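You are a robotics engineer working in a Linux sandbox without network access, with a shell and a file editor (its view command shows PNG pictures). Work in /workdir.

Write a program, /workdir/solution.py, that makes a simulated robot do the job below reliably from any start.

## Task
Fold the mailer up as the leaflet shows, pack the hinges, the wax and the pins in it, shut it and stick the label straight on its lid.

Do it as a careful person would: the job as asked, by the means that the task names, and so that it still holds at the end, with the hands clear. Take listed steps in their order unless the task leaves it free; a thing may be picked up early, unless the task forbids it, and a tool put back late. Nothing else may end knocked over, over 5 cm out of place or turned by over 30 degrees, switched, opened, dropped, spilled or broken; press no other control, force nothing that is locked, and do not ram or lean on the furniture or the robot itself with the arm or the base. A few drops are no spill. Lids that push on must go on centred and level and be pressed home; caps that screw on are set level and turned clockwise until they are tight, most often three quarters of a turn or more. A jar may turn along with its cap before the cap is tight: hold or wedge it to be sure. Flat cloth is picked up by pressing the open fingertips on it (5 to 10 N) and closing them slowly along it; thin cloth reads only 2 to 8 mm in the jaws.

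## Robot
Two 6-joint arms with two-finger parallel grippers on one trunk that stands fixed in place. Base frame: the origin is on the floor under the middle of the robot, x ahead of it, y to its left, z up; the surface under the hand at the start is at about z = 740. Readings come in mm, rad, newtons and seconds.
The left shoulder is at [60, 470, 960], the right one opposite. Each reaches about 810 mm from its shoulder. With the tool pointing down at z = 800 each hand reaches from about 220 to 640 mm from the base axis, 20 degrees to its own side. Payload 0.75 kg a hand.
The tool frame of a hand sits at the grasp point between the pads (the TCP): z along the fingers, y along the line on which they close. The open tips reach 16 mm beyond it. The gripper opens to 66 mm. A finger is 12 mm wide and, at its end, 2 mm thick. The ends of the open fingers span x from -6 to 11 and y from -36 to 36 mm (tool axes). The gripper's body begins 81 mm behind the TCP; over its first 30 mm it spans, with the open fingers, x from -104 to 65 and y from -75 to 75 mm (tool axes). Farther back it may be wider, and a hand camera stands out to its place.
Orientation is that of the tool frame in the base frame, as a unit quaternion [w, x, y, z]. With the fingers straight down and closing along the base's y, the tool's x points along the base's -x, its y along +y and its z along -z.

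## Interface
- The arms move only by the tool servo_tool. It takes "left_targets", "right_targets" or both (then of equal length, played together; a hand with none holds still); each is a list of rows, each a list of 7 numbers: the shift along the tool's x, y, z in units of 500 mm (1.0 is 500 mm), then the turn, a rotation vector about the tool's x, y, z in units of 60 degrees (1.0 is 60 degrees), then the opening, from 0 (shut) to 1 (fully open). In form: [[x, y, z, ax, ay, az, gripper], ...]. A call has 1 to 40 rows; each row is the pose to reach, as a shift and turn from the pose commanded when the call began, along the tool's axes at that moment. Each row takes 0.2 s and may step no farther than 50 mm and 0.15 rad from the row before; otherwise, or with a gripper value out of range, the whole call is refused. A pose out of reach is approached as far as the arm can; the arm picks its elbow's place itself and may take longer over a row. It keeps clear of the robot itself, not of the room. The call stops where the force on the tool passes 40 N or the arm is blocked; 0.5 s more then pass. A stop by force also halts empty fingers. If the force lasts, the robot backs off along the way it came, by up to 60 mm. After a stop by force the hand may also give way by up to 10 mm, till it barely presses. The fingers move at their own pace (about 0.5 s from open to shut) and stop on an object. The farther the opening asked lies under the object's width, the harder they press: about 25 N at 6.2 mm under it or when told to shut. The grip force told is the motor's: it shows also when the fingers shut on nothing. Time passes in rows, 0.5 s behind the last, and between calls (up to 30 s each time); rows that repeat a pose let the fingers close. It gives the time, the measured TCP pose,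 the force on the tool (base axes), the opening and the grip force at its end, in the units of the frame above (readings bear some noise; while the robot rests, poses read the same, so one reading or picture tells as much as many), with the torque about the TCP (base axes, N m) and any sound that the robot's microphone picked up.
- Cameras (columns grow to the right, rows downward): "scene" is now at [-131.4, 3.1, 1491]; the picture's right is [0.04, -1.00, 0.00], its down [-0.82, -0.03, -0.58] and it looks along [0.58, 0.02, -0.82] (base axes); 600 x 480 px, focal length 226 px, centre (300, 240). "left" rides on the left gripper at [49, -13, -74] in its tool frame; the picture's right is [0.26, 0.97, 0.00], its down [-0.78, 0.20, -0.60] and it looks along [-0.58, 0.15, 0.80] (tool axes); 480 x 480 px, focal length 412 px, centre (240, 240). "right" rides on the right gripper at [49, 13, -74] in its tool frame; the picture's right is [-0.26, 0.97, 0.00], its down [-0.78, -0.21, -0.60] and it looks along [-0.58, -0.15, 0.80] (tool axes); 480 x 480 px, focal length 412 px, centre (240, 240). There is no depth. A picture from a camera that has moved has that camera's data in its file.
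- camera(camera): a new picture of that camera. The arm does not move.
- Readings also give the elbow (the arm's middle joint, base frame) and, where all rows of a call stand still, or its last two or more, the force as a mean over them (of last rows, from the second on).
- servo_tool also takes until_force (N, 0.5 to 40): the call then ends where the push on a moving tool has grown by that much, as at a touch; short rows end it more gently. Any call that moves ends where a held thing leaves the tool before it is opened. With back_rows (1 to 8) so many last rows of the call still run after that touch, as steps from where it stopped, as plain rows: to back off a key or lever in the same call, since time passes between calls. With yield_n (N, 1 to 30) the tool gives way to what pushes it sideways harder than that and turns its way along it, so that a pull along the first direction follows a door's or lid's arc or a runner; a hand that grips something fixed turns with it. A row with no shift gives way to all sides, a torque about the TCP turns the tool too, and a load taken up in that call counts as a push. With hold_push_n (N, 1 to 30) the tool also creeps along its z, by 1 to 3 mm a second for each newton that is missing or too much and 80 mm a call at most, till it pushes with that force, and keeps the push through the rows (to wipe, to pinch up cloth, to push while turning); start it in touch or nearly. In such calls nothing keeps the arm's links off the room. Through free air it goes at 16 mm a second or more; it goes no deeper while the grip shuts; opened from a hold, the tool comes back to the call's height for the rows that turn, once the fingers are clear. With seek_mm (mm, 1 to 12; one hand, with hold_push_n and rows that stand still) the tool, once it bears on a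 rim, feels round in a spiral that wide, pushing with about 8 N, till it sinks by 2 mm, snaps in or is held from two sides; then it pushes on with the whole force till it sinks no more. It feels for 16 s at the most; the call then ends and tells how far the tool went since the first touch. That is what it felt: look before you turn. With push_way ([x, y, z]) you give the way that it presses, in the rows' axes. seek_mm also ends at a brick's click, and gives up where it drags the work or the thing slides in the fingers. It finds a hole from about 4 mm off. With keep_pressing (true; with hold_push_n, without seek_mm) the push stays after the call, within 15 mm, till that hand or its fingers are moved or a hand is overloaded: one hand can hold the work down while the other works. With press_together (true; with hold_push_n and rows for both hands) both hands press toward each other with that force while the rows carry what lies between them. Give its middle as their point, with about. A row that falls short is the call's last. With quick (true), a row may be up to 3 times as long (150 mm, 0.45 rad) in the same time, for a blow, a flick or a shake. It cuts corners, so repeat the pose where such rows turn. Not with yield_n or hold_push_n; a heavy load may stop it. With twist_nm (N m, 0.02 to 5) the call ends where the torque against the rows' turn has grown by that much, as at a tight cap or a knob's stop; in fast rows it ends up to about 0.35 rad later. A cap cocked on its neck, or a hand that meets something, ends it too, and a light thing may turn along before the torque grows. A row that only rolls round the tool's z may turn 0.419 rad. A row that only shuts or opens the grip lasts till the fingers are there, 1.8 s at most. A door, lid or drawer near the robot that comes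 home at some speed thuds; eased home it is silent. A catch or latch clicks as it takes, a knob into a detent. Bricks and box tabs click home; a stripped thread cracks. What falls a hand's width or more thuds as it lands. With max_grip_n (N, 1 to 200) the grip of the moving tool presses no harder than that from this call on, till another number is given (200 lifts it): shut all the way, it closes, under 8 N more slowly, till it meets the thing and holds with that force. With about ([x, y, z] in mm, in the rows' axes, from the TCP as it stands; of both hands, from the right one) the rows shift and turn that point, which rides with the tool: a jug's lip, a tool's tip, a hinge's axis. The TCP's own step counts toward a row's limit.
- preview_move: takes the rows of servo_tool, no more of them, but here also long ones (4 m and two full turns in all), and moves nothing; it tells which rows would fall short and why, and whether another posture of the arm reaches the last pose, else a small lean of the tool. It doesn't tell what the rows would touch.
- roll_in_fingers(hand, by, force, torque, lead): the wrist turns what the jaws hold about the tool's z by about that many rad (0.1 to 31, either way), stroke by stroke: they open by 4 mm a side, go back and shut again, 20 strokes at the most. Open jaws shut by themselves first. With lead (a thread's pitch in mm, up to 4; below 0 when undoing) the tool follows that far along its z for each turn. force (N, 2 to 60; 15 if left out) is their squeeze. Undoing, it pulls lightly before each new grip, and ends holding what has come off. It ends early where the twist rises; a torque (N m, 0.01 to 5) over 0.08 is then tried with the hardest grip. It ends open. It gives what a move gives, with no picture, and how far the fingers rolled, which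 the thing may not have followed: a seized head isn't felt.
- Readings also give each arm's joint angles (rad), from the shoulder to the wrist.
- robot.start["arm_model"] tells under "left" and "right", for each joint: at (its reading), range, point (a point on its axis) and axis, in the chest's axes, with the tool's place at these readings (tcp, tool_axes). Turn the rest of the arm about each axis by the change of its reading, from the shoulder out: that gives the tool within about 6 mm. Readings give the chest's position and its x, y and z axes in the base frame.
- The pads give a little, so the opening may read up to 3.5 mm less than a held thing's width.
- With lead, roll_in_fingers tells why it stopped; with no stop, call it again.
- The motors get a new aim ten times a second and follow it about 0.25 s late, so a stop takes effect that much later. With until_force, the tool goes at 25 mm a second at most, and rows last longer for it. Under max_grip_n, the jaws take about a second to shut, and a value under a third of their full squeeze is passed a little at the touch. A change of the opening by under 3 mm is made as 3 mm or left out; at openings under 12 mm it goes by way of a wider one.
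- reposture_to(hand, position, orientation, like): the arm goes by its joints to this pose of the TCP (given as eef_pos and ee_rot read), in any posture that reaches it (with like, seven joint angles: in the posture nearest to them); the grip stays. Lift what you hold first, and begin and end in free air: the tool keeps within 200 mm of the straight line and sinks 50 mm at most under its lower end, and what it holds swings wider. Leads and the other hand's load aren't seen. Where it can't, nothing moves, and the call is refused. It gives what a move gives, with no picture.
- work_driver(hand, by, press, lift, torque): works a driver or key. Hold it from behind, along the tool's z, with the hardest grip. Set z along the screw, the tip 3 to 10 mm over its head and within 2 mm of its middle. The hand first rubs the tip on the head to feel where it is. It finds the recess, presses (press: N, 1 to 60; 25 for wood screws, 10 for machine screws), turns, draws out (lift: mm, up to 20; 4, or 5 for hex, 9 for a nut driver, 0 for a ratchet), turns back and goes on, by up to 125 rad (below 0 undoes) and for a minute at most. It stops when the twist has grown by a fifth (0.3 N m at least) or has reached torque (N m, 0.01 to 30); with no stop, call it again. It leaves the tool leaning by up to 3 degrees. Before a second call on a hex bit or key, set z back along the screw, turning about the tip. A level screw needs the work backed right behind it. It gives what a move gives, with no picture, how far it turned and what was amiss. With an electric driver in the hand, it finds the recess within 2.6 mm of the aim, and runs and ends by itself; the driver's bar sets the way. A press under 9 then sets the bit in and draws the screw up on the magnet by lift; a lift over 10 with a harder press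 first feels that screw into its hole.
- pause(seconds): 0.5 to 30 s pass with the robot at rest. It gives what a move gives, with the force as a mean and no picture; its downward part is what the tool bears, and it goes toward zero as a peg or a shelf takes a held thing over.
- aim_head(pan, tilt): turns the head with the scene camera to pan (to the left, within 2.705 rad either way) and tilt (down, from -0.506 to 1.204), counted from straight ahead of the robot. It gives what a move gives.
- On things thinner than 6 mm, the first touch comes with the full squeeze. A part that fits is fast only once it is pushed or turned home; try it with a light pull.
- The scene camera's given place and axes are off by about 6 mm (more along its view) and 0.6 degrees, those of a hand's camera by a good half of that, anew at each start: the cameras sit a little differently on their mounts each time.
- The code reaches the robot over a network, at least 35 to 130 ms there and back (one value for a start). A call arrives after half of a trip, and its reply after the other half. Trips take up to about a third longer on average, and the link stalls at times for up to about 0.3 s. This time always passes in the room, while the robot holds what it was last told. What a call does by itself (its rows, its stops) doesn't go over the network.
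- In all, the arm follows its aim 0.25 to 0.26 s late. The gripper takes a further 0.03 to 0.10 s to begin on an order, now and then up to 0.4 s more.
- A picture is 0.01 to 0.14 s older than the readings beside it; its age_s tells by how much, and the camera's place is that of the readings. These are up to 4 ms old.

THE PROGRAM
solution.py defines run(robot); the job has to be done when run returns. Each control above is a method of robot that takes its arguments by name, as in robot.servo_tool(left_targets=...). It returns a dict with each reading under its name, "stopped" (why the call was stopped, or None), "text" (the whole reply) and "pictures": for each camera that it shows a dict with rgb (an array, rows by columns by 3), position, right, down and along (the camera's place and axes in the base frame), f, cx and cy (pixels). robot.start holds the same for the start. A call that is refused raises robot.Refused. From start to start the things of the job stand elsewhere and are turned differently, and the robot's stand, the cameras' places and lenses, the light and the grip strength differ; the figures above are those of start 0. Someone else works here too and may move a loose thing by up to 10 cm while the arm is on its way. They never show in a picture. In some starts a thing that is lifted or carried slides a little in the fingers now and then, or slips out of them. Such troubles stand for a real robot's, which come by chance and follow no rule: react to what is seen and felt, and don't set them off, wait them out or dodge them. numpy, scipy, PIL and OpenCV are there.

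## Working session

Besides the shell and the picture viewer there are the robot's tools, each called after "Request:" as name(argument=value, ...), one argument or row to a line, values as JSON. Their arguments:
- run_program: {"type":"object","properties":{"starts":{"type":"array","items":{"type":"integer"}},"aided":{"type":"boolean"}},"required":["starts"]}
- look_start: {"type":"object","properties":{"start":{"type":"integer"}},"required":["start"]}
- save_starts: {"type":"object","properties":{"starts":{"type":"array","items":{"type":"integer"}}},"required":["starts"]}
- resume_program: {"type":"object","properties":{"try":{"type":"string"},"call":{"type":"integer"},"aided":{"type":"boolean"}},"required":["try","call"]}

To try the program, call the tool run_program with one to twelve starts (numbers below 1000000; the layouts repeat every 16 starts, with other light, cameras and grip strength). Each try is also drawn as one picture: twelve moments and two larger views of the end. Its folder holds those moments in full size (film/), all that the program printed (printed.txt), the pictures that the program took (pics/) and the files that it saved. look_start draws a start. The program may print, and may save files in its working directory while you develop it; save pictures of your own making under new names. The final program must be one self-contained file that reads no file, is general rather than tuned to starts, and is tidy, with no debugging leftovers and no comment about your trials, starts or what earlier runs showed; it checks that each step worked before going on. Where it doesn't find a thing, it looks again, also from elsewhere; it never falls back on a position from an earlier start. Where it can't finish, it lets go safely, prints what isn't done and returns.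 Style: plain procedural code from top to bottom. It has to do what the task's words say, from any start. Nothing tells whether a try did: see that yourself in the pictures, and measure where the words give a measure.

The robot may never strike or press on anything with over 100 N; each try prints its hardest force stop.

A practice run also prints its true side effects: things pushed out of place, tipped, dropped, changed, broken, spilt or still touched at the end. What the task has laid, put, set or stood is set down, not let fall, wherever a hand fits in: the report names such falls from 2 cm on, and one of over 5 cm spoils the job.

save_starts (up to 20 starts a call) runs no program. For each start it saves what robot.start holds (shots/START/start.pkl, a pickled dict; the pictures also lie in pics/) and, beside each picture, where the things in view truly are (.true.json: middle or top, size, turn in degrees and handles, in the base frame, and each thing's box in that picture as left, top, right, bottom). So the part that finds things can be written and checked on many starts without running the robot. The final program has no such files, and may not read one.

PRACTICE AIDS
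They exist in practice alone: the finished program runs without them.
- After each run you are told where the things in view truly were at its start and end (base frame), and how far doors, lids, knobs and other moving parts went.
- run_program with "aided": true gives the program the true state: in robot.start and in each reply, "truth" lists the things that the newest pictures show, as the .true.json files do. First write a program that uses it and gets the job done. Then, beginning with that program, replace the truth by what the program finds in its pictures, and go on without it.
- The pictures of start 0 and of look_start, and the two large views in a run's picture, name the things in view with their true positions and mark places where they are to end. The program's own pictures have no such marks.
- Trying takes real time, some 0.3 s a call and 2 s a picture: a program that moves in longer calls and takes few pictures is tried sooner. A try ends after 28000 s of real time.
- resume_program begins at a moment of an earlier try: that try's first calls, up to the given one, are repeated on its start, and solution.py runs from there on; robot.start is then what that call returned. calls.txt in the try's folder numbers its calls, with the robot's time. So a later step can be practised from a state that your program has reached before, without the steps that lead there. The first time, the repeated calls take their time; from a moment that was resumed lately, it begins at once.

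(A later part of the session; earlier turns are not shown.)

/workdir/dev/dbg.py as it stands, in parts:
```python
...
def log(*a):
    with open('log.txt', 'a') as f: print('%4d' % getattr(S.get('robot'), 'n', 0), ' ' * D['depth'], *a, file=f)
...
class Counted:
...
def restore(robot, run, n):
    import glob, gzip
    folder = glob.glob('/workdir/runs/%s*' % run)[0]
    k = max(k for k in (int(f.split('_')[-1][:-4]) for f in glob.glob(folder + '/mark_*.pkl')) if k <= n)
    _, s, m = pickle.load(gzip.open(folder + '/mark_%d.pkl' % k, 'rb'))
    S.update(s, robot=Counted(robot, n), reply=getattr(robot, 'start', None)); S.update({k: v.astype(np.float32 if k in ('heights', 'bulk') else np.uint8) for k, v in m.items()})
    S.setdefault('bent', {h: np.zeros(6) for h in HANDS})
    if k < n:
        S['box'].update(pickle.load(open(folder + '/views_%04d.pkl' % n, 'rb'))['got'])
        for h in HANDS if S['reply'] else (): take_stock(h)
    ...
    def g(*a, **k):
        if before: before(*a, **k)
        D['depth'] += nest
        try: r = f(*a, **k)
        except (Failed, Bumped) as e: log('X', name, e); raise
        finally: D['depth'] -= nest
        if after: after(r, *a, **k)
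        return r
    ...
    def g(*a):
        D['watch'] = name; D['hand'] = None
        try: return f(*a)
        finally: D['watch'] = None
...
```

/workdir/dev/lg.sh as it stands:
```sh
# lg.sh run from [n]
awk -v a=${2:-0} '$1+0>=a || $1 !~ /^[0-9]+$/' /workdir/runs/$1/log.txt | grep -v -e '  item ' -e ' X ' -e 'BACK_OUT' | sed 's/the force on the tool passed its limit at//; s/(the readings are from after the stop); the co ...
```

Request:
run_program(
  starts=[7,5,16,18,19,25,27,28,31,8],
  aided=true,
)

```text
start 7: the program ran to its end; ended at 2038 s after 817 calls; force stops 3, the hardest at 46 N; side effects: none; picture: runs/113_start7/film.png
truly, at the start (base frame, mm): mailer middle [365.0, 29.0, 741.0], turned -107.0 degrees; hinges middle [320.0, 397.0, 753.0], turned -41.0 degrees; mailer inside top [369.0, 28.0, 743.0], turned -107.0 degrees; wax middle [482.0, 465.0, 750.0], turned -83.0 degrees; pins middle [619.0, 186.0, 752.0], turned 80.0 degrees; label middle [417.0, -301.0, 815.0], turned -75.0 degrees; mailer left inner wall middle [420.0, 207.0, 741.0], turned to 0.0 degrees (shut 90.0, open 0.0); mailer left wall top middle [411.0, 179.0, 741.0], turned to 0.0 degrees (shut 90.0, open 0.0); mailer left front ear middle [324.0, 166.0, 741.0], turned to -0.0 degrees (shut 90.0, open 0.0); mailer left outer wall middle [402.0, 149.0, 741.0], turned to -0.0 degrees (shut 90.0, open 0.0); mailer right front ear middle [253.0, -61.0, 741.0], turned to -0.0 degrees (shut 90.0, open 0.0); mailer right outer wall middle [327.0, -92.0, 741.0], turned to -0.0 degrees (shut 90.0, open 0.0); mailer front wall middle [287.0, 53.0, 741.0], turned to 0.0 degrees (shut 90.0, open 0.0); mailer right wall top middle [318.0, -121.0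, 741.0], turned to 0.0 degrees (shut 90.0, open 0.0); mailer left back ear middle [477.0, 118.0, 741.0], turned to 0.0 degrees (shut 90.0, open 0.0); mailer right inner wall middle [309.0, -150.0, 741.0], turned to 0.0 degrees (shut 90.0, open 0.0)
truly, at the end (base frame, mm): mailer middle [375.0, -127.0, 741.0], turned 74.0 degrees; hinges middle [531.0, 582.0, 753.0], turned 0.0 degrees; mailer inside top [371.0, -126.0, 743.0], turned 74.0 degrees; wax middle [400.0, 574.0, 750.0], turned -180.0 degrees; pins middle [619.0, 186.0, 752.0], turned 80.0 degrees; label middle [417.0, -301.0, 815.0], turned -75.0 degrees; mailer left lid wing middle [244.0, -200.0, 833.0], turned to 0.1 degrees (shut 90.0, open 0.0); mailer left inner wall middle [322.0, -305.0, 751.0], turned to 17.8 degrees (shut 90.0, open 0.0); mailer left wall top middle [330.0, -278.0, 742.0], turned to 0.7 degrees (shut 90.0, open 0.0); mailer left back ear middle [312.0, -209.0, 773.0], turned to 87.5 degrees (shut 90.0, open 0.0); mailer left outer wall middle [339.0, -248.0, 742.0], turned to 0.2 degrees (shut 90.0, open 0.0); mailer left front ear middle [386.0, -231.0, 774.0], turned to 85.9 degrees (shut 90.0, open 0.0); label feeder middle [464.0, -288.0, 777.0], turned -75.0 degrees; mailer tuck flap middle [231.0, -85.0, 892.0], turned to 21.1 degrees (shut 90.0, open 0.0)
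truly, parts that move: mailer left inner wall turns from 90 (shut) to 0 (open) degrees: 0 at the start, -0.2 to 39.2 on the way, 17.8 at the end; mailer left wall top turns from 90 (shut) to 0 (open) degrees: 0 at the start, 0 to 9.1 on the way, 0.7 at the end; mailer left front ear turns from 90 (shut) to 0 (open) degrees: -0 at the start, -0.2 to 149.4 on the way, 85.9 at the end; mailer left outer wall turns from 90 (shut) to 0 (open) degrees: -0 at the start, -0.1 to 0.4 on the way, 0.2 at the end; mailer right front ear turns from 90 (shut) to 0 (open) degrees: -0 at the start, -0.2 to 141.3 on the way, 61.5 at the end; mailer right outer wall turns from 90 (shut) to 0 (open) degrees: -0 at the start, -0.1 to 69.3 on the way, 17.5 at the end; mailer front wall turns from 90 (shut) to 0 (open) degrees: 0 at the start, 0 to 134.2 on the way, 71.7 at the end; mailer right wall top turns from 90 (shut) to 0 (open) degrees: 0 at the start, -1.3 to 14.4 on the way, 1.4 at the end
Not done, from this step on: there is no free place on the table for the next step

start 5: the program ran to its end; ended at 2297 s after 1022 calls; force stops 0; side effects: none; picture: runs/113_start5/film.png
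truly, at the start (base frame, mm): mailer middle [440.0, 143.0, 741.0], turned -162.0 degrees; hinges middle [358.0, 380.0, 753.0], turned 4.0 degrees; mailer inside top [441.0, 139.0, 743.0], turned -162.0 degrees; wax middle [607.0, 484.0, 750.0], turned -135.0 degrees; pins middle [469.0, 517.0, 752.0], turned -40.0 degrees; label middle [424.0, -258.0, 815.0], turned -106.0 degrees; mailer right inner wall middle [262.0, 84.0, 741.0], turned to -0.0 degrees (shut 90.0, open 0.0); mailer right wall top middle [291.0, 94.0, 741.0], turned to -0.0 degrees (shut 90.0, open 0.0); mailer right back ear middle [352.0, 30.0, 741.0], turned to 0.0 degrees (shut 90.0, open 0.0); mailer right outer wall middle [320.0, 103.0, 741.0], turned to -0.0 degrees (shut 90.0, open 0.0); mailer right lid wing middle [389.0, -45.0, 741.0], turned to 0.0 degrees (shut 90.0, open 0.0); mailer right front ear middle [302.0, 182.0, 741.0], turned to -0.0 degrees (shut 90.0, open 0.0); mailer back wall middle [465.0, 65.0, 741.0], turned to -0.0 degrees (shut 90.0, open 0.0); mailer lid middle [490.0, -11.0, 741.0], turned to -0.0 degrees (shut 90.0, open 0.0); mailer front wall middle [414.0, 220.0, 741.0], turned to 0.0 degrees (shut 90.0, open 0.0); mailer tuck flap middle [514.0, -83.0, 741.0], turned to -0.0 degrees (shut 90.0, open 0.0)
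truly, at the end (base frame, mm): mailer middle [402.0, -33.0, 741.0], turned 69.0 degrees; hinges middle [406.0, 616.0, 753.0], turned 0.0 degrees; mailer inside top [398.0, -31.0, 743.0], turned 69.0 degrees; wax middle [607.0, 484.0, 750.0], turned -135.0 degrees; pins middle [469.0, 517.0, 752.0], turned -40.0 degrees; label middle [424.0, -261.0, 815.0], turned -105.0 degrees; label feeder middle [471.0, -273.0, 777.0], turned -105.0 degrees; mailer left lid wing middle [290.0, -105.0, 844.0], turned to 0.0 degrees (shut 90.0, open 0.0)
truly, parts that move: mailer right inner wall turns from 90 (shut) to 0 (open) degrees: -0 at the start, -0 to 73.2 on the way, 32.8 at the end; mailer right wall top turns from 90 (shut) to 0 (open) degrees: -0 at the start, -0.1 to 20.5 on the way, 4.9 at the end; mailer right back ear turns from 90 (shut) to 0 (open) degrees: 0 at the start, -16 to 142 on the way, 67.6 at the end; mailer right outer wall turns from 90 (shut) to 0 (open) degrees: -0 at the start, -0.1 to 14.5 on the way, 0.6 at the end; mailer right lid wing turns from 90 (shut) to 0 (open) degrees: 0 at the start, -0.4 to 0.1 on the way, -0.4 at the end; mailer right front ear turns from 90 (shut) to 0 (open) degrees: -0 at the start, -11.5 to 145.8 on the way, 69.6 at the end; mailer back wall turns from 90 (shut) to 0 (open) degrees: -0 at the start, -0 to 142.3 on the way, 89.4 at the end; mailer lid turns from 90 (shut) to 0 (open) degrees: -0 at the start, -51 to 14.8 on the way, -27.2 at the end
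Not done, from this step on: a side wall does not lock

start 16: the program ran to its end; ended at 2268 s after 986 calls; force stops 0; side effects: none; picture: runs/113_start16/film.png
truly, at the start (base frame, mm): mailer middle [345.0, 48.0, 741.0], turned -8.0 degrees; hinges middle [341.0, 455.0, 753.0], turned 104.0 degrees; mailer inside top [345.0, 52.0, 743.0], turned -8.0 degrees; wax middle [566.0, 404.0, 750.0], turned 119.0 degrees; pins middle [239.0, 336.0, 752.0], turned 27.0 degrees; label middle [502.0, -200.0, 815.0], turned -127.0 degrees; mailer front wall middle [333.0, -33.0, 741.0], turned to 0.0 degrees (shut 90.0, open 0.0); mailer left front ear middle [216.0, -14.0, 741.0], turned to -0.0 degrees (shut 90.0, open 0.0); mailer left outer wall middle [220.0, 66.0, 741.0], turned to -0.0 degrees (shut 90.0, open 0.0); mailer back wall middle [357.0, 128.0, 741.0], turned to -0.0 degrees (shut 90.0, open 0.0); mailer left back ear middle [239.0, 144.0, 741.0], turned to 0.0 degrees (shut 90.0, open 0.0); mailer right front ear middle [450.0, -49.0, 741.0], turned to -0.0 degrees (shut 90.0, open 0.0); mailer right outer wall middle [469.0, 29.0, 741.0], turned to -0.0 degrees (shut 90.0, open 0.0); mailer right wall top middle [500.0, 25.0, 741.0], turned to 0.0 degrees (shut 90.0, open 0.0); mailer right back ear middle [474.0, 110.0, 741.0], turned to 0.0 degrees (shut 90.0, open 0.0); mailer lid middle [368.0, 207.0, 741.0], turned to -0.0 degrees (shut 90.0, open 0.0)
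truly, at the end (base frame, mm): mailer middle [399.0, -90.0, 741.0], turned 76.0 degrees; hinges middle [399.0, 622.0, 753.0], turned 180.0 degrees; mailer inside top [395.0, -89.0, 743.0], turned 76.0 degrees; wax middle [525.0, 629.0, 750.0], turned -1.0 degrees; pins middle [398.0, 527.0, 752.0], turned 135.0 degrees; label middle [502.0, -200.0, 815.0], turned -127.0 degrees; mailer left lid wing middle [261.0, -165.0, 826.0], turned to 0.2 degrees (shut 90.0, open 0.0); mailer left wall top middle [368.0, -210.0, 793.0], turned to 47.4 degrees (shut 90.0, open 0.0); mailer left inner wall middle [374.0, -188.0, 812.0], turned to 35.8 degrees (shut 90.0, open 0.0); mailer left outer wall middle [371.0, -198.0, 766.0], turned to 60.7 degrees (shut 90.0, open 0.0); mailer left back ear middle [336.0, -171.0, 774.0], turned to 90.6 degrees (shut 90.0, open 0.0)
truly, parts that move: mailer front wall turns from 90 (shut) to 0 (open) degrees: 0 at the start, 0 to 128.6 on the way, 60.5 at the end; mailer left front ear turns from 90 (shut) to 0 (open) degrees: -0 at the start, -0 to 154.2 on the way, 90.6 at the end; mailer left outer wall turns from 90 (shut) to 0 (open) degrees: -0 at the start, -0.1 to 108.2 on the way, 60.7 at the end; mailer back wall turns from 90 (shut) to 0 (open) degrees: -0 at the start, -0 to 144.8 on the way, 69.5 at the end; mailer left back ear turns from 90 (shut) to 0 (open) degrees: 0 at the start, -23.6 to 153.9 on the way, 90.6 at the end; mailer right front ear turns from 90 (shut) to 0 (open) degrees: -0 at the start, -0 to 144.8 on the way, 85.8 at the end; mailer right outer wall turns from 90 (shut) to 0 (open) degrees: -0 at the start, -0.1 to 104.6 on the way, 57.3 at the end; mailer right wall top turns from 90 (shut) to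 0 (open) degrees: 0 at the start, 0 to 67.2 on the way, 34.5 at the end
Not done, from this step on: a side wall does not lock

start 18: the program ran to its end; ended at 2178 s after 1011 calls; force stops 1, the hardest at 44 N; side effects: none; picture: runs/113_start18/film.png
truly, at the start (base frame, mm): mailer middle [393.0, 126.0, 741.0], turned -75.0 degrees; hinges middle [579.0, 580.0, 753.0], turned -132.0 degrees; mailer inside top [397.0, 127.0, 743.0], turned -75.0 degrees; wax middle [558.0, 397.0, 750.0], turned 50.0 degrees; pins middle [452.0, 448.0, 752.0], turned 141.0 degrees; label middle [493.0, -284.0, 815.0], turned -55.0 degrees; mailer right front ear middle [347.0, -9.0, 741.0], turned to -0.0 degrees (shut 90.0, open 0.0); mailer front wall middle [315.0, 105.0, 741.0], turned to 0.0 degrees (shut 90.0, open 0.0); mailer right outer wall middle [426.0, 4.0, 741.0], turned to -0.0 degrees (shut 90.0, open 0.0); mailer right wall top middle [434.0, -25.0, 741.0], turned to 0.0 degrees (shut 90.0, open 0.0); mailer right inner wall middle [442.0, -55.0, 741.0], turned to 0.0 degrees (shut 90.0, open 0.0); mailer left front ear middle [285.0, 220.0, 741.0], turned to -0.0 degrees (shut 90.0, open 0.0); mailer right back ear middle [501.0, 32.0, 741.0], turned to 0.0 degrees (shut 90.0, open 0.0); mailer back wall middle [472.0, 147.0, 741.0], turned to -0.0 degrees (shut 90.0, open 0.0); mailer left outer wall middle [360.0, 248.0, 741.0], turned to -0.0 degrees (shut 90.0, open 0.0); mailer left inner wall middle [344.0, 307.0, 741.0], turned to 0.0 degrees (shut 90.0, open 0.0)
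truly, at the end (base frame, mm): mailer middle [329.0, -33.0, 741.0], turned 74.0 degrees; hinges middle [579.0, 580.0, 753.0], turned -132.0 degrees; wax middle [516.0, 648.0, 750.0], turned 0.0 degrees; pins middle [406.0, 640.0, 752.0], turned 0.0 degrees; label middle [493.0, -284.0, 815.0], turned -55.0 degrees; mailer left lid wing middle [224.0, -114.0, 843.0], turned to -0.0 degrees (shut 90.0, open 0.0)
truly, parts that move: mailer right front ear turns from 90 (shut) to 0 (open) degrees: -0 at the start, -0.5 to 144.8 on the way, 81.5 at the end; mailer front wall turns from 90 (shut) to 0 (open) degrees: 0 at the start, 0 to 134.2 on the way, 89.9 at the end; mailer right outer wall turns from 90 (shut) to 0 (open) degrees: -0 at the start, -0.1 to 15.5 on the way, 2.3 at the end; mailer right wall top turns from 90 (shut) to 0 (open) degrees: 0 at the start, -0.6 to 17 on the way, 2.5 at the end; mailer right inner wall turns from 90 (shut) to 0 (open) degrees: 0 at the start, 0 to 75.3 on the way, 35.4 at the end; mailer left front ear turns from 90 (shut) to 0 (open) degrees: -0 at the start, -0.5 to 145 on the way, 89.4 at the end; mailer right back ear turns from 90 (shut) to 0 (open) degrees: 0 at the start, -27.4 to 147.8 on the way, 70.5 at the end; mailer back wall turns from 90 (shut) to 0 (open) degrees: -0 at the start, -0 to 146.1 on the way, 91.4 at the end
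Not done, from this step on: a side wall does not lock

start 19: the program ran to its end; ended at 1469 s after 555 calls; force stops 0; side effects: none; picture: runs/113_start19/film.png
truly, at the start (base frame, mm): mailer middle [448.0, 137.0, 741.0], turned 110.0 degrees; hinges middle [301.0, 553.0, 753.0], turned 128.0 degrees; mailer inside top [444.0, 136.0, 743.0], turned 110.0 degrees; wax middle [636.0, 245.0, 750.0], turned -154.0 degrees; pins middle [385.0, 406.0, 752.0], turned -34.0 degrees; label middle [379.0, -279.0, 815.0], turned -61.0 degrees; mailer left lid wing middle [332.0, -18.0, 741.0], turned to 0.0 degrees (shut 90.0, open 0.0); mailer lid middle [296.0, 83.0, 741.0], turned to -0.0 degrees (shut 90.0, open 0.0); mailer tuck flap middle [224.0, 57.0, 741.0], turned to -0.0 degrees (shut 90.0, open 0.0); mailer left back ear middle [413.0, -1.0, 741.0], turned to 0.0 degrees (shut 90.0, open 0.0); mailer back wall middle [371.0, 110.0, 741.0], turned to -0.0 degrees (shut 90.0, open 0.0); mailer right lid wing middle [259.0, 183.0, 741.0], turned to 0.0 degrees (shut 90.0, open 0.0); mailer left outer wall middle [491.0, 19.0, 741.0], turned to -0.0 degrees (shut 90.0, open 0.0); mailer left wall top middle [501.0, -10.0, 741.0], turned to 0.0 degrees (shut 90.0, open 0.0); mailer right back ear middle [333.0, 222.0, 741.0], turned to 0.0 degrees (shut 90.0, open 0.0); mailer left inner wall middle [511.0, -39.0, 741.0], turned to 0.0 degrees (shut 90.0, open 0.0)
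truly, at the end (base frame, mm): mailer middle [377.0, 30.0, 741.0], turned -96.0 degrees; hinges middle [301.0, 553.0, 753.0], turned 128.0 degrees; mailer inside top [381.0, 29.0, 743.0], turned -96.0 degrees; wax middle [490.0, 669.0, 750.0], turned 165.0 degrees; pins middle [390.0, 645.0, 752.0], turned 1.0 degrees; label middle [379.0, -279.0, 815.0], turned -61.0 degrees; label feeder middle [421.0, -255.0, 777.0], turned -61.0 degrees
truly, parts that move: mailer left lid wing turns from 90 (shut) to 0 (open) degrees: 0 at the start, 0 to 0.1 on the way, 0.1 at the end; mailer lid turns from 90 (shut) to 0 (open) degrees: -0 at the start, -54.5 to 15.4 on the way, -29.1 at the end; mailer tuck flap turns from 90 (shut) to 0 (open) degrees: -0 at the start, -0 to 42.5 on the way, 22.2 at the end; mailer left back ear turns from 90 (shut) to 0 (open) degrees: 0 at the start, -20.6 to 146.8 on the way, 86 at the end; mailer back wall turns from 90 (shut) to 0 (open) degrees: -0 at the start, -0 to 143.6 on the way, 69.9 at the end; mailer right lid wing turns from 90 (shut) to 0 (open) degrees: 0 at the start, 0 to 0.2 on the way, 0.1 at the end; mailer left outer wall turns from 90 (shut) to 0 (open) degrees: -0 at the start, -0.1 to 0.7 on the way, 0 at the end; mailer left wall top turns from 90 (shut) to 0 (open) degrees: 0 at the start, 0 to 2.6 on the way, 0.5 at the end
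Not done, from this step on: no hand can slide the mailer on

start 25: the program ran to its end; ended at 2276 s after 910 calls; force stops 1, the hardest at 40 N; side effects: none; picture: runs/113_start25/film.png
truly, at the start (base frame, mm): mailer middle [417.0, 105.0, 741.0], turned 42.0 degrees; hinges middle [267.0, 508.0, 753.0], turned 62.0 degrees; mailer inside top [415.0, 108.0, 743.0], turned 42.0 degrees; wax middle [584.0, 463.0, 750.0], turned -83.0 degrees; pins middle [488.0, 398.0, 752.0], turned 18.0 degrees; label middle [400.0, -210.0, 815.0], turned -74.0 degrees; mailer left wall top middle [302.0, -1.0, 741.0], turned to 0.0 degrees (shut 90.0, open 0.0); mailer left outer wall middle [324.0, 20.0, 741.0], turned to -0.0 degrees (shut 90.0, open 0.0); mailer left inner wall middle [279.0, -21.0, 741.0], turned to 0.0 degrees (shut 90.0, open 0.0); mailer left back ear middle [276.0, 84.0, 741.0], turned to 0.0 degrees (shut 90.0, open 0.0); mailer left front ear middle [384.0, -34.0, 741.0], turned to -0.0 degrees (shut 90.0, open 0.0); mailer left lid wing middle [229.0, 153.0, 741.0], turned to 0.0 degrees (shut 90.0, open 0.0); mailer back wall middle [362.0, 165.0, 741.0], turned to -0.0 degrees (shut 90.0, open 0.0); mailer front wall middle [472.0, 45.0, 741.0], turned to 0.0 degrees (shut 90.0, open 0.0); mailer lid middle [309.0, 224.0, 741.0], turned to -0.0 degrees (shut 90.0, open 0.0); label feeder middle [446.0, -196.0, 777.0], turned -74.0 degrees
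truly, at the end (base frame, mm): mailer middle [357.0, 20.0, 741.0], turned 82.0 degrees; hinges middle [267.0, 508.0, 753.0], turned 62.0 degrees; wax middle [675.0, 457.0, 750.0], turned -80.0 degrees; pins middle [406.0, 639.0, 752.0], turned -1.0 degrees; label middle [401.0, -213.0, 815.0], turned -72.0 degrees; cubby divider middle [380.0, -709.0, 778.0], turned 0.0 degrees; mailer right lid wing middle [288.0, 137.0, 841.0], turned to -0.0 degrees (shut 90.0, open 0.0); cubby divider middle [380.0, -751.0, 778.0], turned 0.0 degrees; divider block middle [380.0, -730.0, 751.0], turned -90.0 degrees
truly, parts that move: mailer left wall top turns from 90 (shut) to 0 (open) degrees: 0 at the start, -0.2 to 84.4 on the way, 83.5 at the end; mailer left outer wall turns from 90 (shut) to 0 (open) degrees: -0 at the start, -0.1 to 90.5 on the way, 89.5 at the end; mailer left inner wall turns from 90 (shut) to 0 (open) degrees: 0 at the start, -0.1 to 112.9 on the way, 95.7 at the end; mailer left back ear turns from 90 (shut) to 0 (open) degrees: 0 at the start, -38.9 to 147.9 on the way, 89.5 at the end; mailer left front ear turns from 90 (shut) to 0 (open) degrees: -0 at the start, -12.1 to 145.7 on the way, 89.4 at the end; mailer left lid wing turns from 90 (shut) to 0 (open) degrees: 0 at the start, 0 to 2.8 on the way, 1.1 at the end; mailer back wall turns from 90 (shut) to 0 (open) degrees: -0 at the start, -0 to 149.4 on the way, 89.2 at the end; mailer front wall turns from 90 (shut) to 0 (open) degrees: 0 at the start, 0 to 140.4 on the way, 89.3 at the end
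Not done, from this step on: the wax could not be packed

start 27: the program ran to its end; ended at 2334 s after 930 calls; force stops 0; side effects: none; picture: runs/113_start27/film.png
truly, at the start (base frame, mm): mailer middle [383.0, 215.0, 741.0], turned -45.0 degrees; hinges middle [301.0, 428.0, 753.0], turned 180.0 degrees; mailer inside top [386.0, 218.0, 743.0], turned -45.0 degrees; wax middle [381.0, 538.0, 750.0], turned -65.0 degrees; pins middle [626.0, 502.0, 752.0], turned -120.0 degrees; label middle [287.0, -235.0, 815.0], turned -72.0 degrees; mailer front wall middle [325.0, 158.0, 741.0], turned to 0.0 degrees (shut 90.0, open 0.0); mailer right front ear middle [410.0, 75.0, 741.0], turned to -0.0 degrees (shut 90.0, open 0.0); mailer left front ear middle [242.0, 242.0, 741.0], turned to -0.0 degrees (shut 90.0, open 0.0); mailer right outer wall middle [472.0, 126.0, 741.0], turned to -0.0 degrees (shut 90.0, open 0.0); mailer right wall top middle [493.0, 104.0, 741.0], turned to 0.0 degrees (shut 90.0, open 0.0); mailer right inner wall middle [515.0, 83.0, 741.0], turned to 0.0 degrees (shut 90.0, open 0.0); mailer left back ear middle [356.0, 356.0, 741.0], turned to 0.0 degrees (shut 90.0, open 0.0); mailer left lid wing middle [422.0, 405.0, 741.0], turned to 0.0 degrees (shut 90.0, open 0.0); label feeder middle [332.0, -220.0, 777.0], turned -72.0 degrees; mailer left outer wall middle [294.0, 304.0, 741.0], turned to -0.0 degrees (shut 90.0, open 0.0)
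truly, at the end (base frame, mm): mailer middle [429.0, 72.0, 778.0], turned -86.0 degrees; hinges middle [399.0, 663.0, 753.0], turned -180.0 degrees; mailer inside top [433.0, 73.0, 776.0], turned -86.0 degrees; wax middle [381.0, 538.0, 750.0], turned -65.0 degrees; pins middle [626.0, 502.0, 752.0], turned -120.0 degrees; label middle [287.0, -235.0, 815.0], turned -72.0 degrees; cubby divider middle [380.0, -709.0, 778.0], turned 0.0 degrees; label feeder middle [332.0, -220.0, 777.0], turned -72.0 degrees; mailer left inner wall middle [421.0, 258.0, 784.0], turned to 16.5 degrees (shut 90.0, open 0.0); cubby divider middle [380.0, -751.0, 778.0], turned 0.0 degrees; mailer left front ear middle [409.0, 171.0, 837.0], turned to 76.2 degrees (shut 90.0, open 0.0); divider block middle [380.0, -730.0, 751.0], turned -90.0 degrees
truly, parts that move: mailer front wall turns from 90 (shut) to 0 (open) degrees: 0 at the start, 0 to 120.3 on the way, 57.1 at the end; mailer right front ear turns from 90 (shut) to 0 (open) degrees: -0 at the start, -1.3 to 137.7 on the way, 67.1 at the end; mailer left front ear turns from 90 (shut) to 0 (open) degrees: -0 at the start, -0 to 139.6 on the way, 76.2 at the end; mailer right outer wall turns from 90 (shut) to 0 (open) degrees: -0 at the start, -0.1 to 99.1 on the way, 52.8 at the end; mailer right wall top turns from 90 (shut) to 0 (open) degrees: 0 at the start, 0 to 57.4 on the way, 24.2 at the end; mailer right inner wall turns from 90 (shut) to 0 (open) degrees: 0 at the start, -0.1 to 105.4 on the way, 36.8 at the end; mailer left back ear turns from 90 (shut) to 0 (open) degrees: 0 at the start, -27.9 to 145.3 on the way, 81.8 at the end; mailer left lid wing turns from 90 (shut) to 0 (open) degrees: 0 at the start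, 0 to 0.1 on the way, -0 at the end
Not done, from this step on: the mailer cannot be seen well enough

start 28: the program ran to its end; ended at 2393 s after 1113 calls; force stops 0; side effects: none; picture: runs/113_start28/film.png
truly, at the start (base frame, mm): mailer middle [303.0, 180.0, 741.0], turned -70.0 degrees; hinges middle [406.0, 556.0, 753.0], turned -86.0 degrees; mailer inside top [307.0, 181.0, 743.0], turned -70.0 degrees; wax middle [459.0, 424.0, 750.0], turned -47.0 degrees; pins middle [563.0, 310.0, 752.0], turned -68.0 degrees; label middle [464.0, -219.0, 815.0], turned -118.0 degrees; mailer right front ear middle [268.0, 41.0, 741.0], turned to -0.0 degrees (shut 90.0, open 0.0); mailer right outer wall middle [346.0, 61.0, 741.0], turned to -0.0 degrees (shut 90.0, open 0.0); mailer right wall top middle [356.0, 32.0, 741.0], turned to 0.0 degrees (shut 90.0, open 0.0); mailer right inner wall middle [366.0, 4.0, 741.0], turned to 0.0 degrees (shut 90.0, open 0.0); mailer front wall middle [226.0, 152.0, 741.0], turned to 0.0 degrees (shut 90.0, open 0.0); mailer right back ear middle [418.0, 95.0, 741.0], turned to 0.0 degrees (shut 90.0, open 0.0); mailer back wall middle [380.0, 207.0, 741.0], turned to -0.0 degrees (shut 90.0, open 0.0); mailer left lid wing middle [419.0, 335.0, 741.0], turned to 0.0 degrees (shut 90.0, open 0.0); mailer left back ear middle [338.0, 318.0, 741.0], turned to 0.0 degrees (shut 90.0, open 0.0); mailer right lid wing middle [492.0, 134.0, 741.0], turned to 0.0 degrees (shut 90.0, open 0.0)
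truly, at the end (base frame, mm): mailer middle [482.0, 73.0, 742.0], turned 80.0 degrees; hinges middle [406.0, 556.0, 753.0], turned -86.0 degrees; mailer inside top [478.0, 74.0, 743.0], turned 80.0 degrees; wax middle [370.0, 673.0, 750.0], turned 180.0 degrees; pins middle [491.0, 662.0, 752.0], turned -180.0 degrees; label middle [502.0, -206.0, 815.0], turned -137.0 degrees; cubby divider middle [380.0, -759.0, 778.0], turned 0.0 degrees; mailer right lid wing middle [358.0, 203.0, 794.0], turned to 0.1 degrees (shut 90.0, open 0.0); cubby divider middle [380.0, -801.0, 778.0], turned 0.0 degrees; divider block middle [380.0, -780.0, 751.0], turned -90.0 degrees; mailer tuck flap middle [271.0, 110.0, 822.0], turned to 19.6 degrees (shut 90.0, open 0.0)
truly, parts that move: mailer right front ear turns from 90 (shut) to 0 (open) degrees: -0 at the start, -4.1 to 143.3 on the way, 67.3 at the end; mailer right outer wall turns from 90 (shut) to 0 (open) degrees: -0 at the start, -0.1 to 1 on the way, 0.1 at the end; mailer right wall top turns from 90 (shut) to 0 (open) degrees: 0 at the start, 0 to 12.9 on the way, -0 at the end; mailer right inner wall turns from 90 (shut) to 0 (open) degrees: 0 at the start, 0 to 35.3 on the way, 15.3 at the end; mailer front wall turns from 90 (shut) to 0 (open) degrees: 0 at the start, 0 to 136.7 on the way, 53.3 at the end; mailer right back ear turns from 90 (shut) to 0 (open) degrees: 0 at the start, -23.8 to 146.8 on the way, 75.1 at the end; mailer back wall turns from 90 (shut) to 0 (open) degrees: -0 at the start, -0 to 145 on the way, 44.6 at the end; mailer left lid wing turns from 90 (shut) to 0 (open) degrees: 0 at the start, 0 to 0.2 on the way, 0.2 at the end
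Not done, from this step on: a side wall does not lock

start 31: the program ran to its end; ended at 1498 s after 555 calls; force stops 0; side effects: none; picture: runs/113_start31/film.png
truly, at the start (base frame, mm): mailer middle [346.0, 159.0, 741.0], turned -76.0 degrees; hinges middle [369.0, 561.0, 753.0], turned 147.0 degrees; mailer inside top [350.0, 159.0, 743.0], turned -76.0 degrees; wax middle [316.0, 451.0, 750.0], turned 42.0 degrees; pins middle [492.0, 412.0, 752.0], turned -170.0 degrees; label middle [362.0, -245.0, 815.0], turned -95.0 degrees; mailer right front ear middle [297.0, 24.0, 741.0], turned to -0.0 degrees (shut 90.0, open 0.0); mailer right wall top middle [384.0, 6.0, 741.0], turned to 0.0 degrees (shut 90.0, open 0.0); mailer right outer wall middle [376.0, 36.0, 741.0], turned to -0.0 degrees (shut 90.0, open 0.0); mailer right inner wall middle [391.0, -23.0, 741.0], turned to 0.0 degrees (shut 90.0, open 0.0); mailer front wall middle [267.0, 139.0, 741.0], turned to 0.0 degrees (shut 90.0, open 0.0); mailer right back ear middle [452.0, 63.0, 741.0], turned to 0.0 degrees (shut 90.0, open 0.0); mailer back wall middle [426.0, 178.0, 741.0], turned to -0.0 degrees (shut 90.0, open 0.0); mailer left inner wall middle [302.0, 340.0, 741.0], turned to 0.0 degrees (shut 90.0, open 0.0); label feeder middle [410.0, -250.0, 777.0], turned -95.0 degrees; mailer right lid wing middle [529.0, 93.0, 741.0], turned to 0.0 degrees (shut 90.0, open 0.0)
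truly, at the end (base frame, mm): mailer middle [367.0, 27.0, 741.0], turned -103.0 degrees; hinges middle [369.0, 561.0, 753.0], turned 147.0 degrees; mailer inside top [371.0, 26.0, 743.0], turned -103.0 degrees; wax middle [409.0, 675.0, 750.0], turned 0.0 degrees; pins middle [293.0, 655.0, 752.0], turned -15.0 degrees; label middle [362.0, -246.0, 815.0], turned -95.0 degrees; label feeder middle [410.0, -250.0, 777.0], turned -95.0 degrees
truly, parts that move: mailer right front ear turns from 90 (shut) to 0 (open) degrees: -0 at the start, -0 to 0.3 on the way, 0.3 at the end; mailer right wall top turns from 90 (shut) to 0 (open) degrees: 0 at the start, -2.3 to 6.8 on the way, 2.4 at the end; mailer right outer wall turns from 90 (shut) to 0 (open) degrees: -0 at the start, -0.1 to 0.9 on the way, 0.3 at the end; mailer right inner wall turns from 90 (shut) to 0 (open) degrees: 0 at the start, 0 to 44.1 on the way, 25.3 at the end; mailer front wall turns from 90 (shut) to 0 (open) degrees: 0 at the start, 0 to 124 on the way, 68.1 at the end; mailer right back ear turns from 90 (shut) to 0 (open) degrees: 0 at the start, -23.8 to 140.8 on the way, 83.1 at the end; mailer back wall turns from 90 (shut) to 0 (open) degrees: -0 at the start, -0 to 144.8 on the way, 72.1 at the end; mailer left inner wall turns from 90 (shut) to 0 (open) degrees: 0 at the start, -0.2 to 35.8 on the way, 15.7 at the end
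Not done, from this step on: no hand can slide the mailer on

start 8: the program ran to its end; ended at 1068 s after 440 calls; force stops 0; side effects: none; picture: runs/113_start8/film.png
truly, at the start (base frame, mm): mailer middle [457.0, 205.0, 741.0], turned -54.0 degrees; hinges middle [466.0, 449.0, 753.0], turned -93.0 degrees; mailer inside top [460.0, 207.0, 743.0], turned -54.0 degrees; wax middle [438.0, 547.0, 750.0], turned -149.0 degrees; pins middle [391.0, 452.0, 752.0], turned 157.0 degrees; label middle [513.0, -208.0, 815.0], turned -53.0 degrees; mailer front wall middle [391.0, 157.0, 741.0], turned to 0.0 degrees (shut 90.0, open 0.0); mailer right front ear middle [461.0, 62.0, 741.0], turned to -0.0 degrees (shut 90.0, open 0.0); mailer left inner wall middle [348.0, 357.0, 741.0], turned to 0.0 degrees (shut 90.0, open 0.0); mailer left front ear middle [323.0, 254.0, 741.0], turned to -0.0 degrees (shut 90.0, open 0.0); mailer left wall top middle [366.0, 332.0, 741.0], turned to 0.0 degrees (shut 90.0, open 0.0); mailer left outer wall middle [384.0, 307.0, 741.0], turned to -0.0 degrees (shut 90.0, open 0.0); mailer left back ear middle [453.0, 348.0, 741.0], turned to 0.0 degrees (shut 90.0, open 0.0); mailer right outer wall middle [530.0, 102.0, 741.0], turned to -0.0 degrees (shut 90.0, open 0.0); mailer right wall top middle [548.0, 77.0, 741.0], turned to 0.0 degrees (shut 90.0, open 0.0); mailer left lid wing middle [527.0, 386.0, 741.0], turned to 0.0 degrees (shut 90.0, open 0.0)
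truly, at the end (base frame, mm): mailer middle [447.0, 210.0, 742.0], turned -102.0 degrees; hinges middle [482.0, 698.0, 753.0], turned -180.0 degrees; mailer inside top [451.0, 209.0, 743.0], turned -102.0 degrees; wax middle [438.0, 547.0, 750.0], turned -149.0 degrees; pins middle [387.0, 645.0, 752.0], turned -179.0 degrees; label middle [513.0, -208.0, 815.0], turned -53.0 degrees; mailer left front ear middle [394.0, 343.0, 742.0], turned to -0.8 degrees (shut 90.0, open 0.0); mailer left inner wall middle [486.0, 393.0, 742.0], turned to 0.9 degrees (shut 90.0, open 0.0); mailer left wall top middle [480.0, 363.0, 742.0], turned to 1.1 degrees (shut 90.0, open 0.0); mailer front wall middle [368.0, 227.0, 742.0], turned to 0.0 degrees (shut 90.0, open 0.0); mailer left outer wall middle [474.0, 333.0, 742.0], turned to -1.2 degrees (shut 90.0, open 0.0)
truly, parts that move: mailer front wall turns from 90 (shut) to 0 (open) degrees: 0 at the start, -0.4 to 10.1 on the way, 0 at the end; mailer right front ear turns from 90 (shut) to 0 (open) degrees: -0 at the start, -0 to 0.3 on the way, 0.3 at the end; mailer left inner wall turns from 90 (shut) to 0 (open) degrees: 0 at the start, 0 to 0.9 on the way, 0.9 at the end; mailer left front ear turns from 90 (shut) to 0 (open) degrees: -0 at the start, -7 to -0 on the way, -0.8 at the end; mailer left wall top turns from 90 (shut) to 0 (open) degrees: 0 at the start, 0 to 1.2 on the way, 1.1 at the end; mailer left outer wall turns from 90 (shut) to 0 (open) degrees: -0 at the start, -18.5 to 1.2 on the way, -1.2 at the end; mailer left back ear turns from 90 (shut) to 0 (open) degrees: 0 at the start, -13.7 to 0 on the way, -0.6 at the end; mailer right outer wall turns from 90 (shut) to 0 (open) degrees: -0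 at the start, -0 to 1.8 on the way, 0.2 at the end
Not done, from this step on: a flap would not lift off the table
```

```bash
cd /workdir; cat > dev/g.sh <<'E'
# g.sh PATTERN run : lines of steps matching PATTERN (till the next step)
for r in $2; do echo "== $r"; sh /workdir/dev/lg.sh $(basename $r) 0 9999 ${3:-150} | awk -v p="$1" '/^ *[0-9]+ [A-Z_]{4,} /{on=($0 ~ p)} on' ; done
E
for r in runs/113_*; do echo "== $r: $(grep -E '^ *[0-9]+ +(PINCH|FOLD|SQUARE|ROLL|PACK|BACK_OUT)' $r/log.txt | awk '{printf "%s@%s ", substr($2,1,1) substr($2,6,1), $1}') slides $(grep -c ' slide ' $r/log.txt)"; done; sh dev/g.sh 'FOLD_FRONT|FOLD_BACK' "runs/113_*" 110 | grep -v -e ' end ' -e route -e grip -e ' by ' -e slide | grep -A1 -e stroke -e == -e '!' | grep -v '^--' | sed -E 's/ (fe|be)[-+][:?][-0-9]+//g; s/\[[-0-9. ]*\] \[[0-9., ]*\]//'
```

```text
== runs/113_start16: FB@162 P_@162 FF@244 P_@244 P_@328 P_@366 FE@403 FE@455 FE@488 FE@566 SE@617 SE@628 RS@639 RS@711 RS@781 RS@851 RS@917 BO@984  slides 9
== runs/113_start18: FB@187 P_@187 FF@245 P_@245 P_@315 P_@355 FE@389 FE@441 FE@491 FE@561 SE@594 SE@605 RS@616 RS@686 RS@785 RS@859 RS@932 BO@1009  slides 10
== runs/113_start19: FB@139 P_@139 FF@244 P_@244 P_@297 P_@346 P_@382 FE@418 FE@446 FE@499 FE@552 BO@555  slides 10
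== runs/113_start25: FB@132 P_@132 FF@234 P_@234 P_@285 BO@293 FF@339 P_@377 P_@439 FE@474 FE@505 FE@570 FE@619 SE@688 RS@696 RS@775 P@857 BO@910  slides 14
== runs/113_start27: FB@165 P_@165 FF@217 P_@217 P_@305 P_@337 FE@386 FE@463 FE@497 FE@588 SE@653 SE@665 RS@674 RS@780 RS@843 BO@929  slides 16
== runs/113_start28: FB@194 P_@194 FF@258 P_@258 P_@340 P_@380 FE@397 FE@430 FE@500 FE@531 SE@601 SE@611 RS@621 RS@693 RS@764 RS@886 RS@997 BO@1109  slides 16
== runs/113_start31: FB@196 P_@196 FF@251 P_@251 P_@332 P_@367 P_@383 FE@419 FE@445 FE@519 FE@552 BO@555  slides 10
== runs/113_start5: FB@119 P_@119 FF@250 P_@250 FF@335 P_@371 P_@407 FE@443 FE@471 FE@519 FE@566 SE@617 SE@629 RS@641 RS@709 RS@803 RS@876 RS@945 BO@1018  slides 11
== runs/113_start7: FB@159 P_@159 BO@175 FF@268 P_@268 P_@321 P_@367 P_@401 FE@439 FE@496 FE@531 FE@599 SE@630 SE@645 RS@661 RS@728 BO@801 RS@815 BO@817  slides 9
== runs/113_start8: FB@236 P_@236 FF@355 P_@355 P_@390 P_@406 P_@423 BO@439  slides 7
== runs/113_start16
 162 FOLD_BACK ['back'] t=328
== runs/113_start18
 187 FOLD_BACK ['back'] t=426
== runs/113_start19
 139 FOLD_BACK ['back'] t=298
== runs/113_start25
 132 FOLD_BACK ['back'] t=302
 367 stroke 7N l e [-5 -2 -1] F [-1 -9 6] g 44 1 (393 26 -177) front:140 back:72 lid?-34 tuck?20
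 377 seen l  (392 24 -177) front:83 back:72 lid:-34 tuck:20 
== runs/113_start27
 165 FOLD_BACK ['back'] t=401
== runs/113_start28
 194 FOLD_BACK ['back'] t=424
== runs/113_start31
 196 FOLD_BACK ['back'] t=431
== runs/113_start5
 119 FOLD_BACK ['back'] t=250
 361 stroke 9N l e [-3 -1 -1] F [ 4 -8 7] g 43 1 (410 87 -168) front:140 back:76 lid?-26 tuck?22
 371 seen l  (410 84 -168) front:83 back:76 lid:-26 tuck:22 
== runs/113_start7
 159 FOLD_BACK ['back'] t=332
== runs/113_start8
 236 FOLD_BACK ['back'] t=498
```

```bash
cd /workdir; cat > dev/sm.py <<'E'
import sys, re, glob
# sm.py run-glob from to : compact log
pat = sys.argv[1]; a = sys.argv[2] if len(sys.argv) > 2 else '0'; b = sys.argv[3] if len(sys.argv) > 3 else '99999'; keep = sys.argv[4] if len(sys.argv) > 4 else ''
for r in sorted(glob.glob('/workdir/runs/' + pat)):
    out, last, on = [], {}, False
    for l in open(r + '/log.txt'):
        m = re.match(r' *(\d+) +(.*)', l)
        if not m:
            if on: out.append(l.rstrip())
            continue
        n, t = int(m[1]), re.sub(' +', ' ', m[2])
        on = on or (n >= int(a) if a.isdigit() else re.match(a, t))
        if on and (n > int(b) if b.isdigit() else re.match(b, t)): break
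        w = t.split()[0]
        def delta(t):
            def f(m):
                old = last.get(m[1]); v = int(m[3])
                if m[2] == '?' or (old is not None and abs(old - v) < 4): return ''
                if w != 'stroke': last[m[1]] = v
                return ' %s%d' % (m[1][:2] if m[1][-1] not in '+-' else m[1], v)
            return re.sub(r' ([a-z]+[-+]?)([:?])(-?\d+)', f, t)
        if w in ('seen', 'UNSEEN', 'stroke'): t = delta(t)
        if not on: continue
        if w in ('end', 'route', 'grip', 'item', 'w', 'by', 'X') and w not in keep.split(','): continue
        if w == 'seen' and 'err' not in keep: t = re.sub(r'seen . \[[^]]*\] \[[^]]*\] ', '=', t)
        if w == 'slide': t = re.sub(r'slide (.)\w+ \d+ ([lr ]+) (\S+) \[ *(\S+) +(\S+) +(\S+) *\]', lambda m: '%s%s%s>%.0f,%.0f,%.0f' % (m[1], m[2].replace(' ', ''), m[3], *map(float, m.groups()[3:])), t)
        if w == 'stroke': t = re.sub(r'stroke (\S+) (.) e (\[.*?\]) F (\[.*?\]) g \d+ \d+', r'S\2\1\3', t).replace('[ ', '[')
        t = t.replace('the force on the tool passed its limit at', '').replace('(the readings are from after the stop); the commanded pose is now the measured one', '').replace('stopped in ', '').replace('; the commanded pose is now the measured one', '')
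        if w.isupper() and len(w) > 2: t = '\n%d ' % n + re.sub(r" t=\d+|['\[\]]", '', t)[:28]
        elif w == 'w' or 'nl' in keep: t = '\n%d ' % n + t
        out.append(t.strip(' '))
    print('==', r.split('/')[-1], ' '.join(out))
E
python dev/sm.py '113_*' FOLD_BACK "PINCH_UP ..inner"
```

```text
== 113_start16 
162 FOLD_BACK back 
162 PINCH_UP tuck plr6/7>410,0,15 =(398 1 13) =(400 0 13) tu20 Sl1N[1 2 -1] (399 -2 13) ba95 li10 tu25 Sl14N[1 2 -2] (400 -5 13) ba144 li-32 be--19 be+-19 =(401 -7 13) ba82 li-28 be--10 be+-10 
244 FOLD_FRONT front 
244 PINCH_UP front jl21/25>365,75,165 =(365 76 165) jr4/4>365,75,-165 =(366 74 -165) =(365 71 -165) fr16 ba72 Sl4N[-1 -1 1] (370 59 -172) fr127 =(369 57 -172) fr75
== 113_start18 
187 FOLD_BACK back 
187 PINCH_UP tuck =(393 -8 13) tu22 Sl1N[0 2 -2] (392 -9 13) ba96 li10 tu26 Sl14N[1 2 -2] (394 -12 12) ba145 li-32 tu18 be--23 be+-23 =(394 -15 12) ba83 li-28 tu18 be--12 be+-12 
245 FOLD_FRONT front 
245 PINCH_UP front =(393 -11 11) fr16 jl5/5>380,60,0 =(383 54 0) Sr5N[-8 6 1] (386 67 6) fr134 ba79 =(385 68 6) fr79 ba79
== 113_start19 
139 FOLD_BACK back 
139 PINCH_UP tuck plr6/12>410,75,68 =(408 79 71) plr7/7>395,0,22 =(397 15 27) =(401 12 27) tu21 Sl1N[1 1 0] (401 11 28) ba94 li13 tu26 Sl12N[0 2 -1] (404 7 27) ba143 li-31 be--18 be+-18 =(405 5 27) ba81 li-26 be--8 be+-8 
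244 FOLD_FRONT front 
244 PINCH_UP front jl20/24>380,105,172 =(382 116 172) jr5/5>380,105,-158 =(381 111 -158) =(383 108 -158) fr7 
297 PINCH_UP front =(385 103 -158) fr18 ba74 Sl4N[-1 -2 -2] (395 91 -166) fr122 =(394 88 -166) fr71
== 113_start25 
132 FOLD_BACK back 
132 PINCH_UP tuck =(420 104 42) tu21 plr5/9>410,75,8 =(417 79 10) fl2/4>380,75,8 =(380 66 8) Sl0N[-1 2 -2] (379 64 8) ba96 li10 tu26 Sl13N[0 2 -2] (379 63 8) ba146 li-34 be--27 be+-27 =(379 61 8) ba84 li-30 be--19 be+-19 
234 FOLD_FRONT front 
234 PINCH_UP front jl21/25>380,90,165 =(388 90 165) jr4/4>365,75,-165 =(372 77 -165) ! row 12 (left hand): the held thing left the tool [] =(374 75 -164) fr6 
285 PINCH_UP front ! row 2 (left hand):  40 N  [] 
293 BACK_OUT =(383 50 -163) fr18 ba71 li-34 be+-15 Sl5N[-2 0 -2] (394 31 -175) fr111 =(393 30 -175) fr66 
339 FOLD_FRONT front Sl7N[-5 -2 -1] (393 26 -177) fr140 fe--12 be--14 fe+-12 =(392 24 -177) fr83
== 113_start27 
165 FOLD_BACK back 
165 PINCH_UP tuck =(395 20 22) tu21 Sl1N[-1 1 0] (395 20 22) ba96 li10 tu26 Sl13N[2 1 -1] (397 17 22) ba146 li-37 be--24 be+-24 =(398 14 22) ba83 li-29 be--13 be+-13 
217 FOLD_FRONT front 
217 PINCH_UP front jl19/23>365,75,165 =(372 79 165) jr4/4>365,75,-165 =(367 79 -165) =(368 76 -164) fr17 Sl6N[-2 -1 -2] (377 60 -173) fr120 =(376 57 -173) fr70
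== 113_start28 
194 FOLD_BACK back 
194 PINCH_UP tuck =(365 -17 4) tu20 Sl1N[1 1 -1] (365 -18 4) ba96 li10 tu25 Sl13N[3 2 -2] (367 -21 3) ba145 li-36 be--24 be+-24 =(368 -25 3) ba78 li-26 be--8 be+-8 
258 FOLD_FRONT front 
258 PINCH_UP front =(367 -20 3) fr13 jl6/6>380,60,0 =(385 60 0) jl2/2>380,60,0 =(386 64 0) Sr4N[1 -3 -1] (387 69 3) fr136 =(387 70 3) fr80
== 113_start31 
196 FOLD_BACK back 
196 PINCH_UP tuck =(372 11 15) tu22 Sl1N[-2 0 -1] (372 10 15) ba97 li10 tu26 Sl11N[1 2 2] (373 6 15) ba142 li-31 be--13 be+-13 =(373 5 15) ba82 li-28 be--10 be+-10 
251 FOLD_FRONT front 
251 PINCH_UP front jl21/26>365,90,165 =(371 95 165) jr5/5>365,90,-158 =(369 91 -157) =(370 90 -157) fr19 Sl2N[-1 0 2] (380 77 -165) fr122 ba78 =(378 75 -165) fr72 ba78
== 113_start5 
119 FOLD_BACK back 
119 PINCH_UP tuck plr5/23>440,105,165 =(450 110 166) plr16/19>440,30,52 =(442 31 63) plr5/5>440,-15,30 =(452 -7 33) =(452 -9 33) tu21 Sl1N[-1 1 -1] (451 -9 33) ba96 li11 tu27 Sl12N[1 1 -1] (455 -14 32) ba142 li-30 be--16 be+-16 =(457 -16 32) ba80 li-24 be--4 be+-4 
250 FOLD_FRONT front 
250 PINCH_UP front jl19/23>395,105,172 =(403 111 172) jr4/4>395,105,-158 =(400 110 -157) =(402 107 -157) fr10 Sl5N[-1 -1 -1] (410 92 -166) fr116 ba76 =(410 91 -166) fr67 ba76 
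335 FOLD_FRONT front Sl9N[-3 -1 -1] (410 87 -168) fr140 fe--12 fe+-12 =(410 84 -168) fr83
== 113_start7 
159 FOLD_BACK back 
159 PINCH_UP tuck plr16/19>425,-30,8 ! row 6 (left hand):  44 N  [] 
175 BACK_OUT =(402 33 -30) plr9/9>425,-30,30 =(411 -26 24) =(412 -27 24) tu22 Sl1N[0 1 0] (412 -28 24) ba95 li11 tu28 Sl10N[0 2 0] (413 -31 24) ba143 li-31 be--18 be+-18 =(414 -33 23) ba82 li-28 be--10 be+-10 
268 FOLD_FRONT front 
268 PINCH_UP front jl19/23>365,75,165 =(367 77 165) jr4/4>365,75,-165 =(364 73 -166) =(365 69 -165) fr7 
321 PINCH_UP front =(367 65 -164) fr21 Sl3N[-3 -1 -1] (373 57 -170) fr133 ba78 =(373 56 -170) fr79 ba78
== 113_start8 
236 FOLD_BACK back 
236 PINCH_UP tuck =(447 -31 30) tu22 plr6/7>455,45,-15 =(442 22 -2) o--6 plr2/2>470,30,-8 =(456 38 -4) Sl6N[-3 -5 5] (455 36 -4 t4) fr4 ba94 li9 Sl18N[1 2 1] (457 32 -5) ba141 li-24 tu17 be--14 be+-14 =(459 30 -5) ba79 li-22 tu18 
355 FOLD_FRONT front 
355 PINCH_UP front jl14/14>410,210,-98 =(399 217 -96) ba75 =(409 216 -98) 
390 PINCH_UP front =(424 214 -100) 
406 PINCH_UP front =(436 213 -101) 
423 PINCH_UP front =(447 210 -102) 
439 BACK_OUT 
440 END (447 210 -102) back:73 l
```

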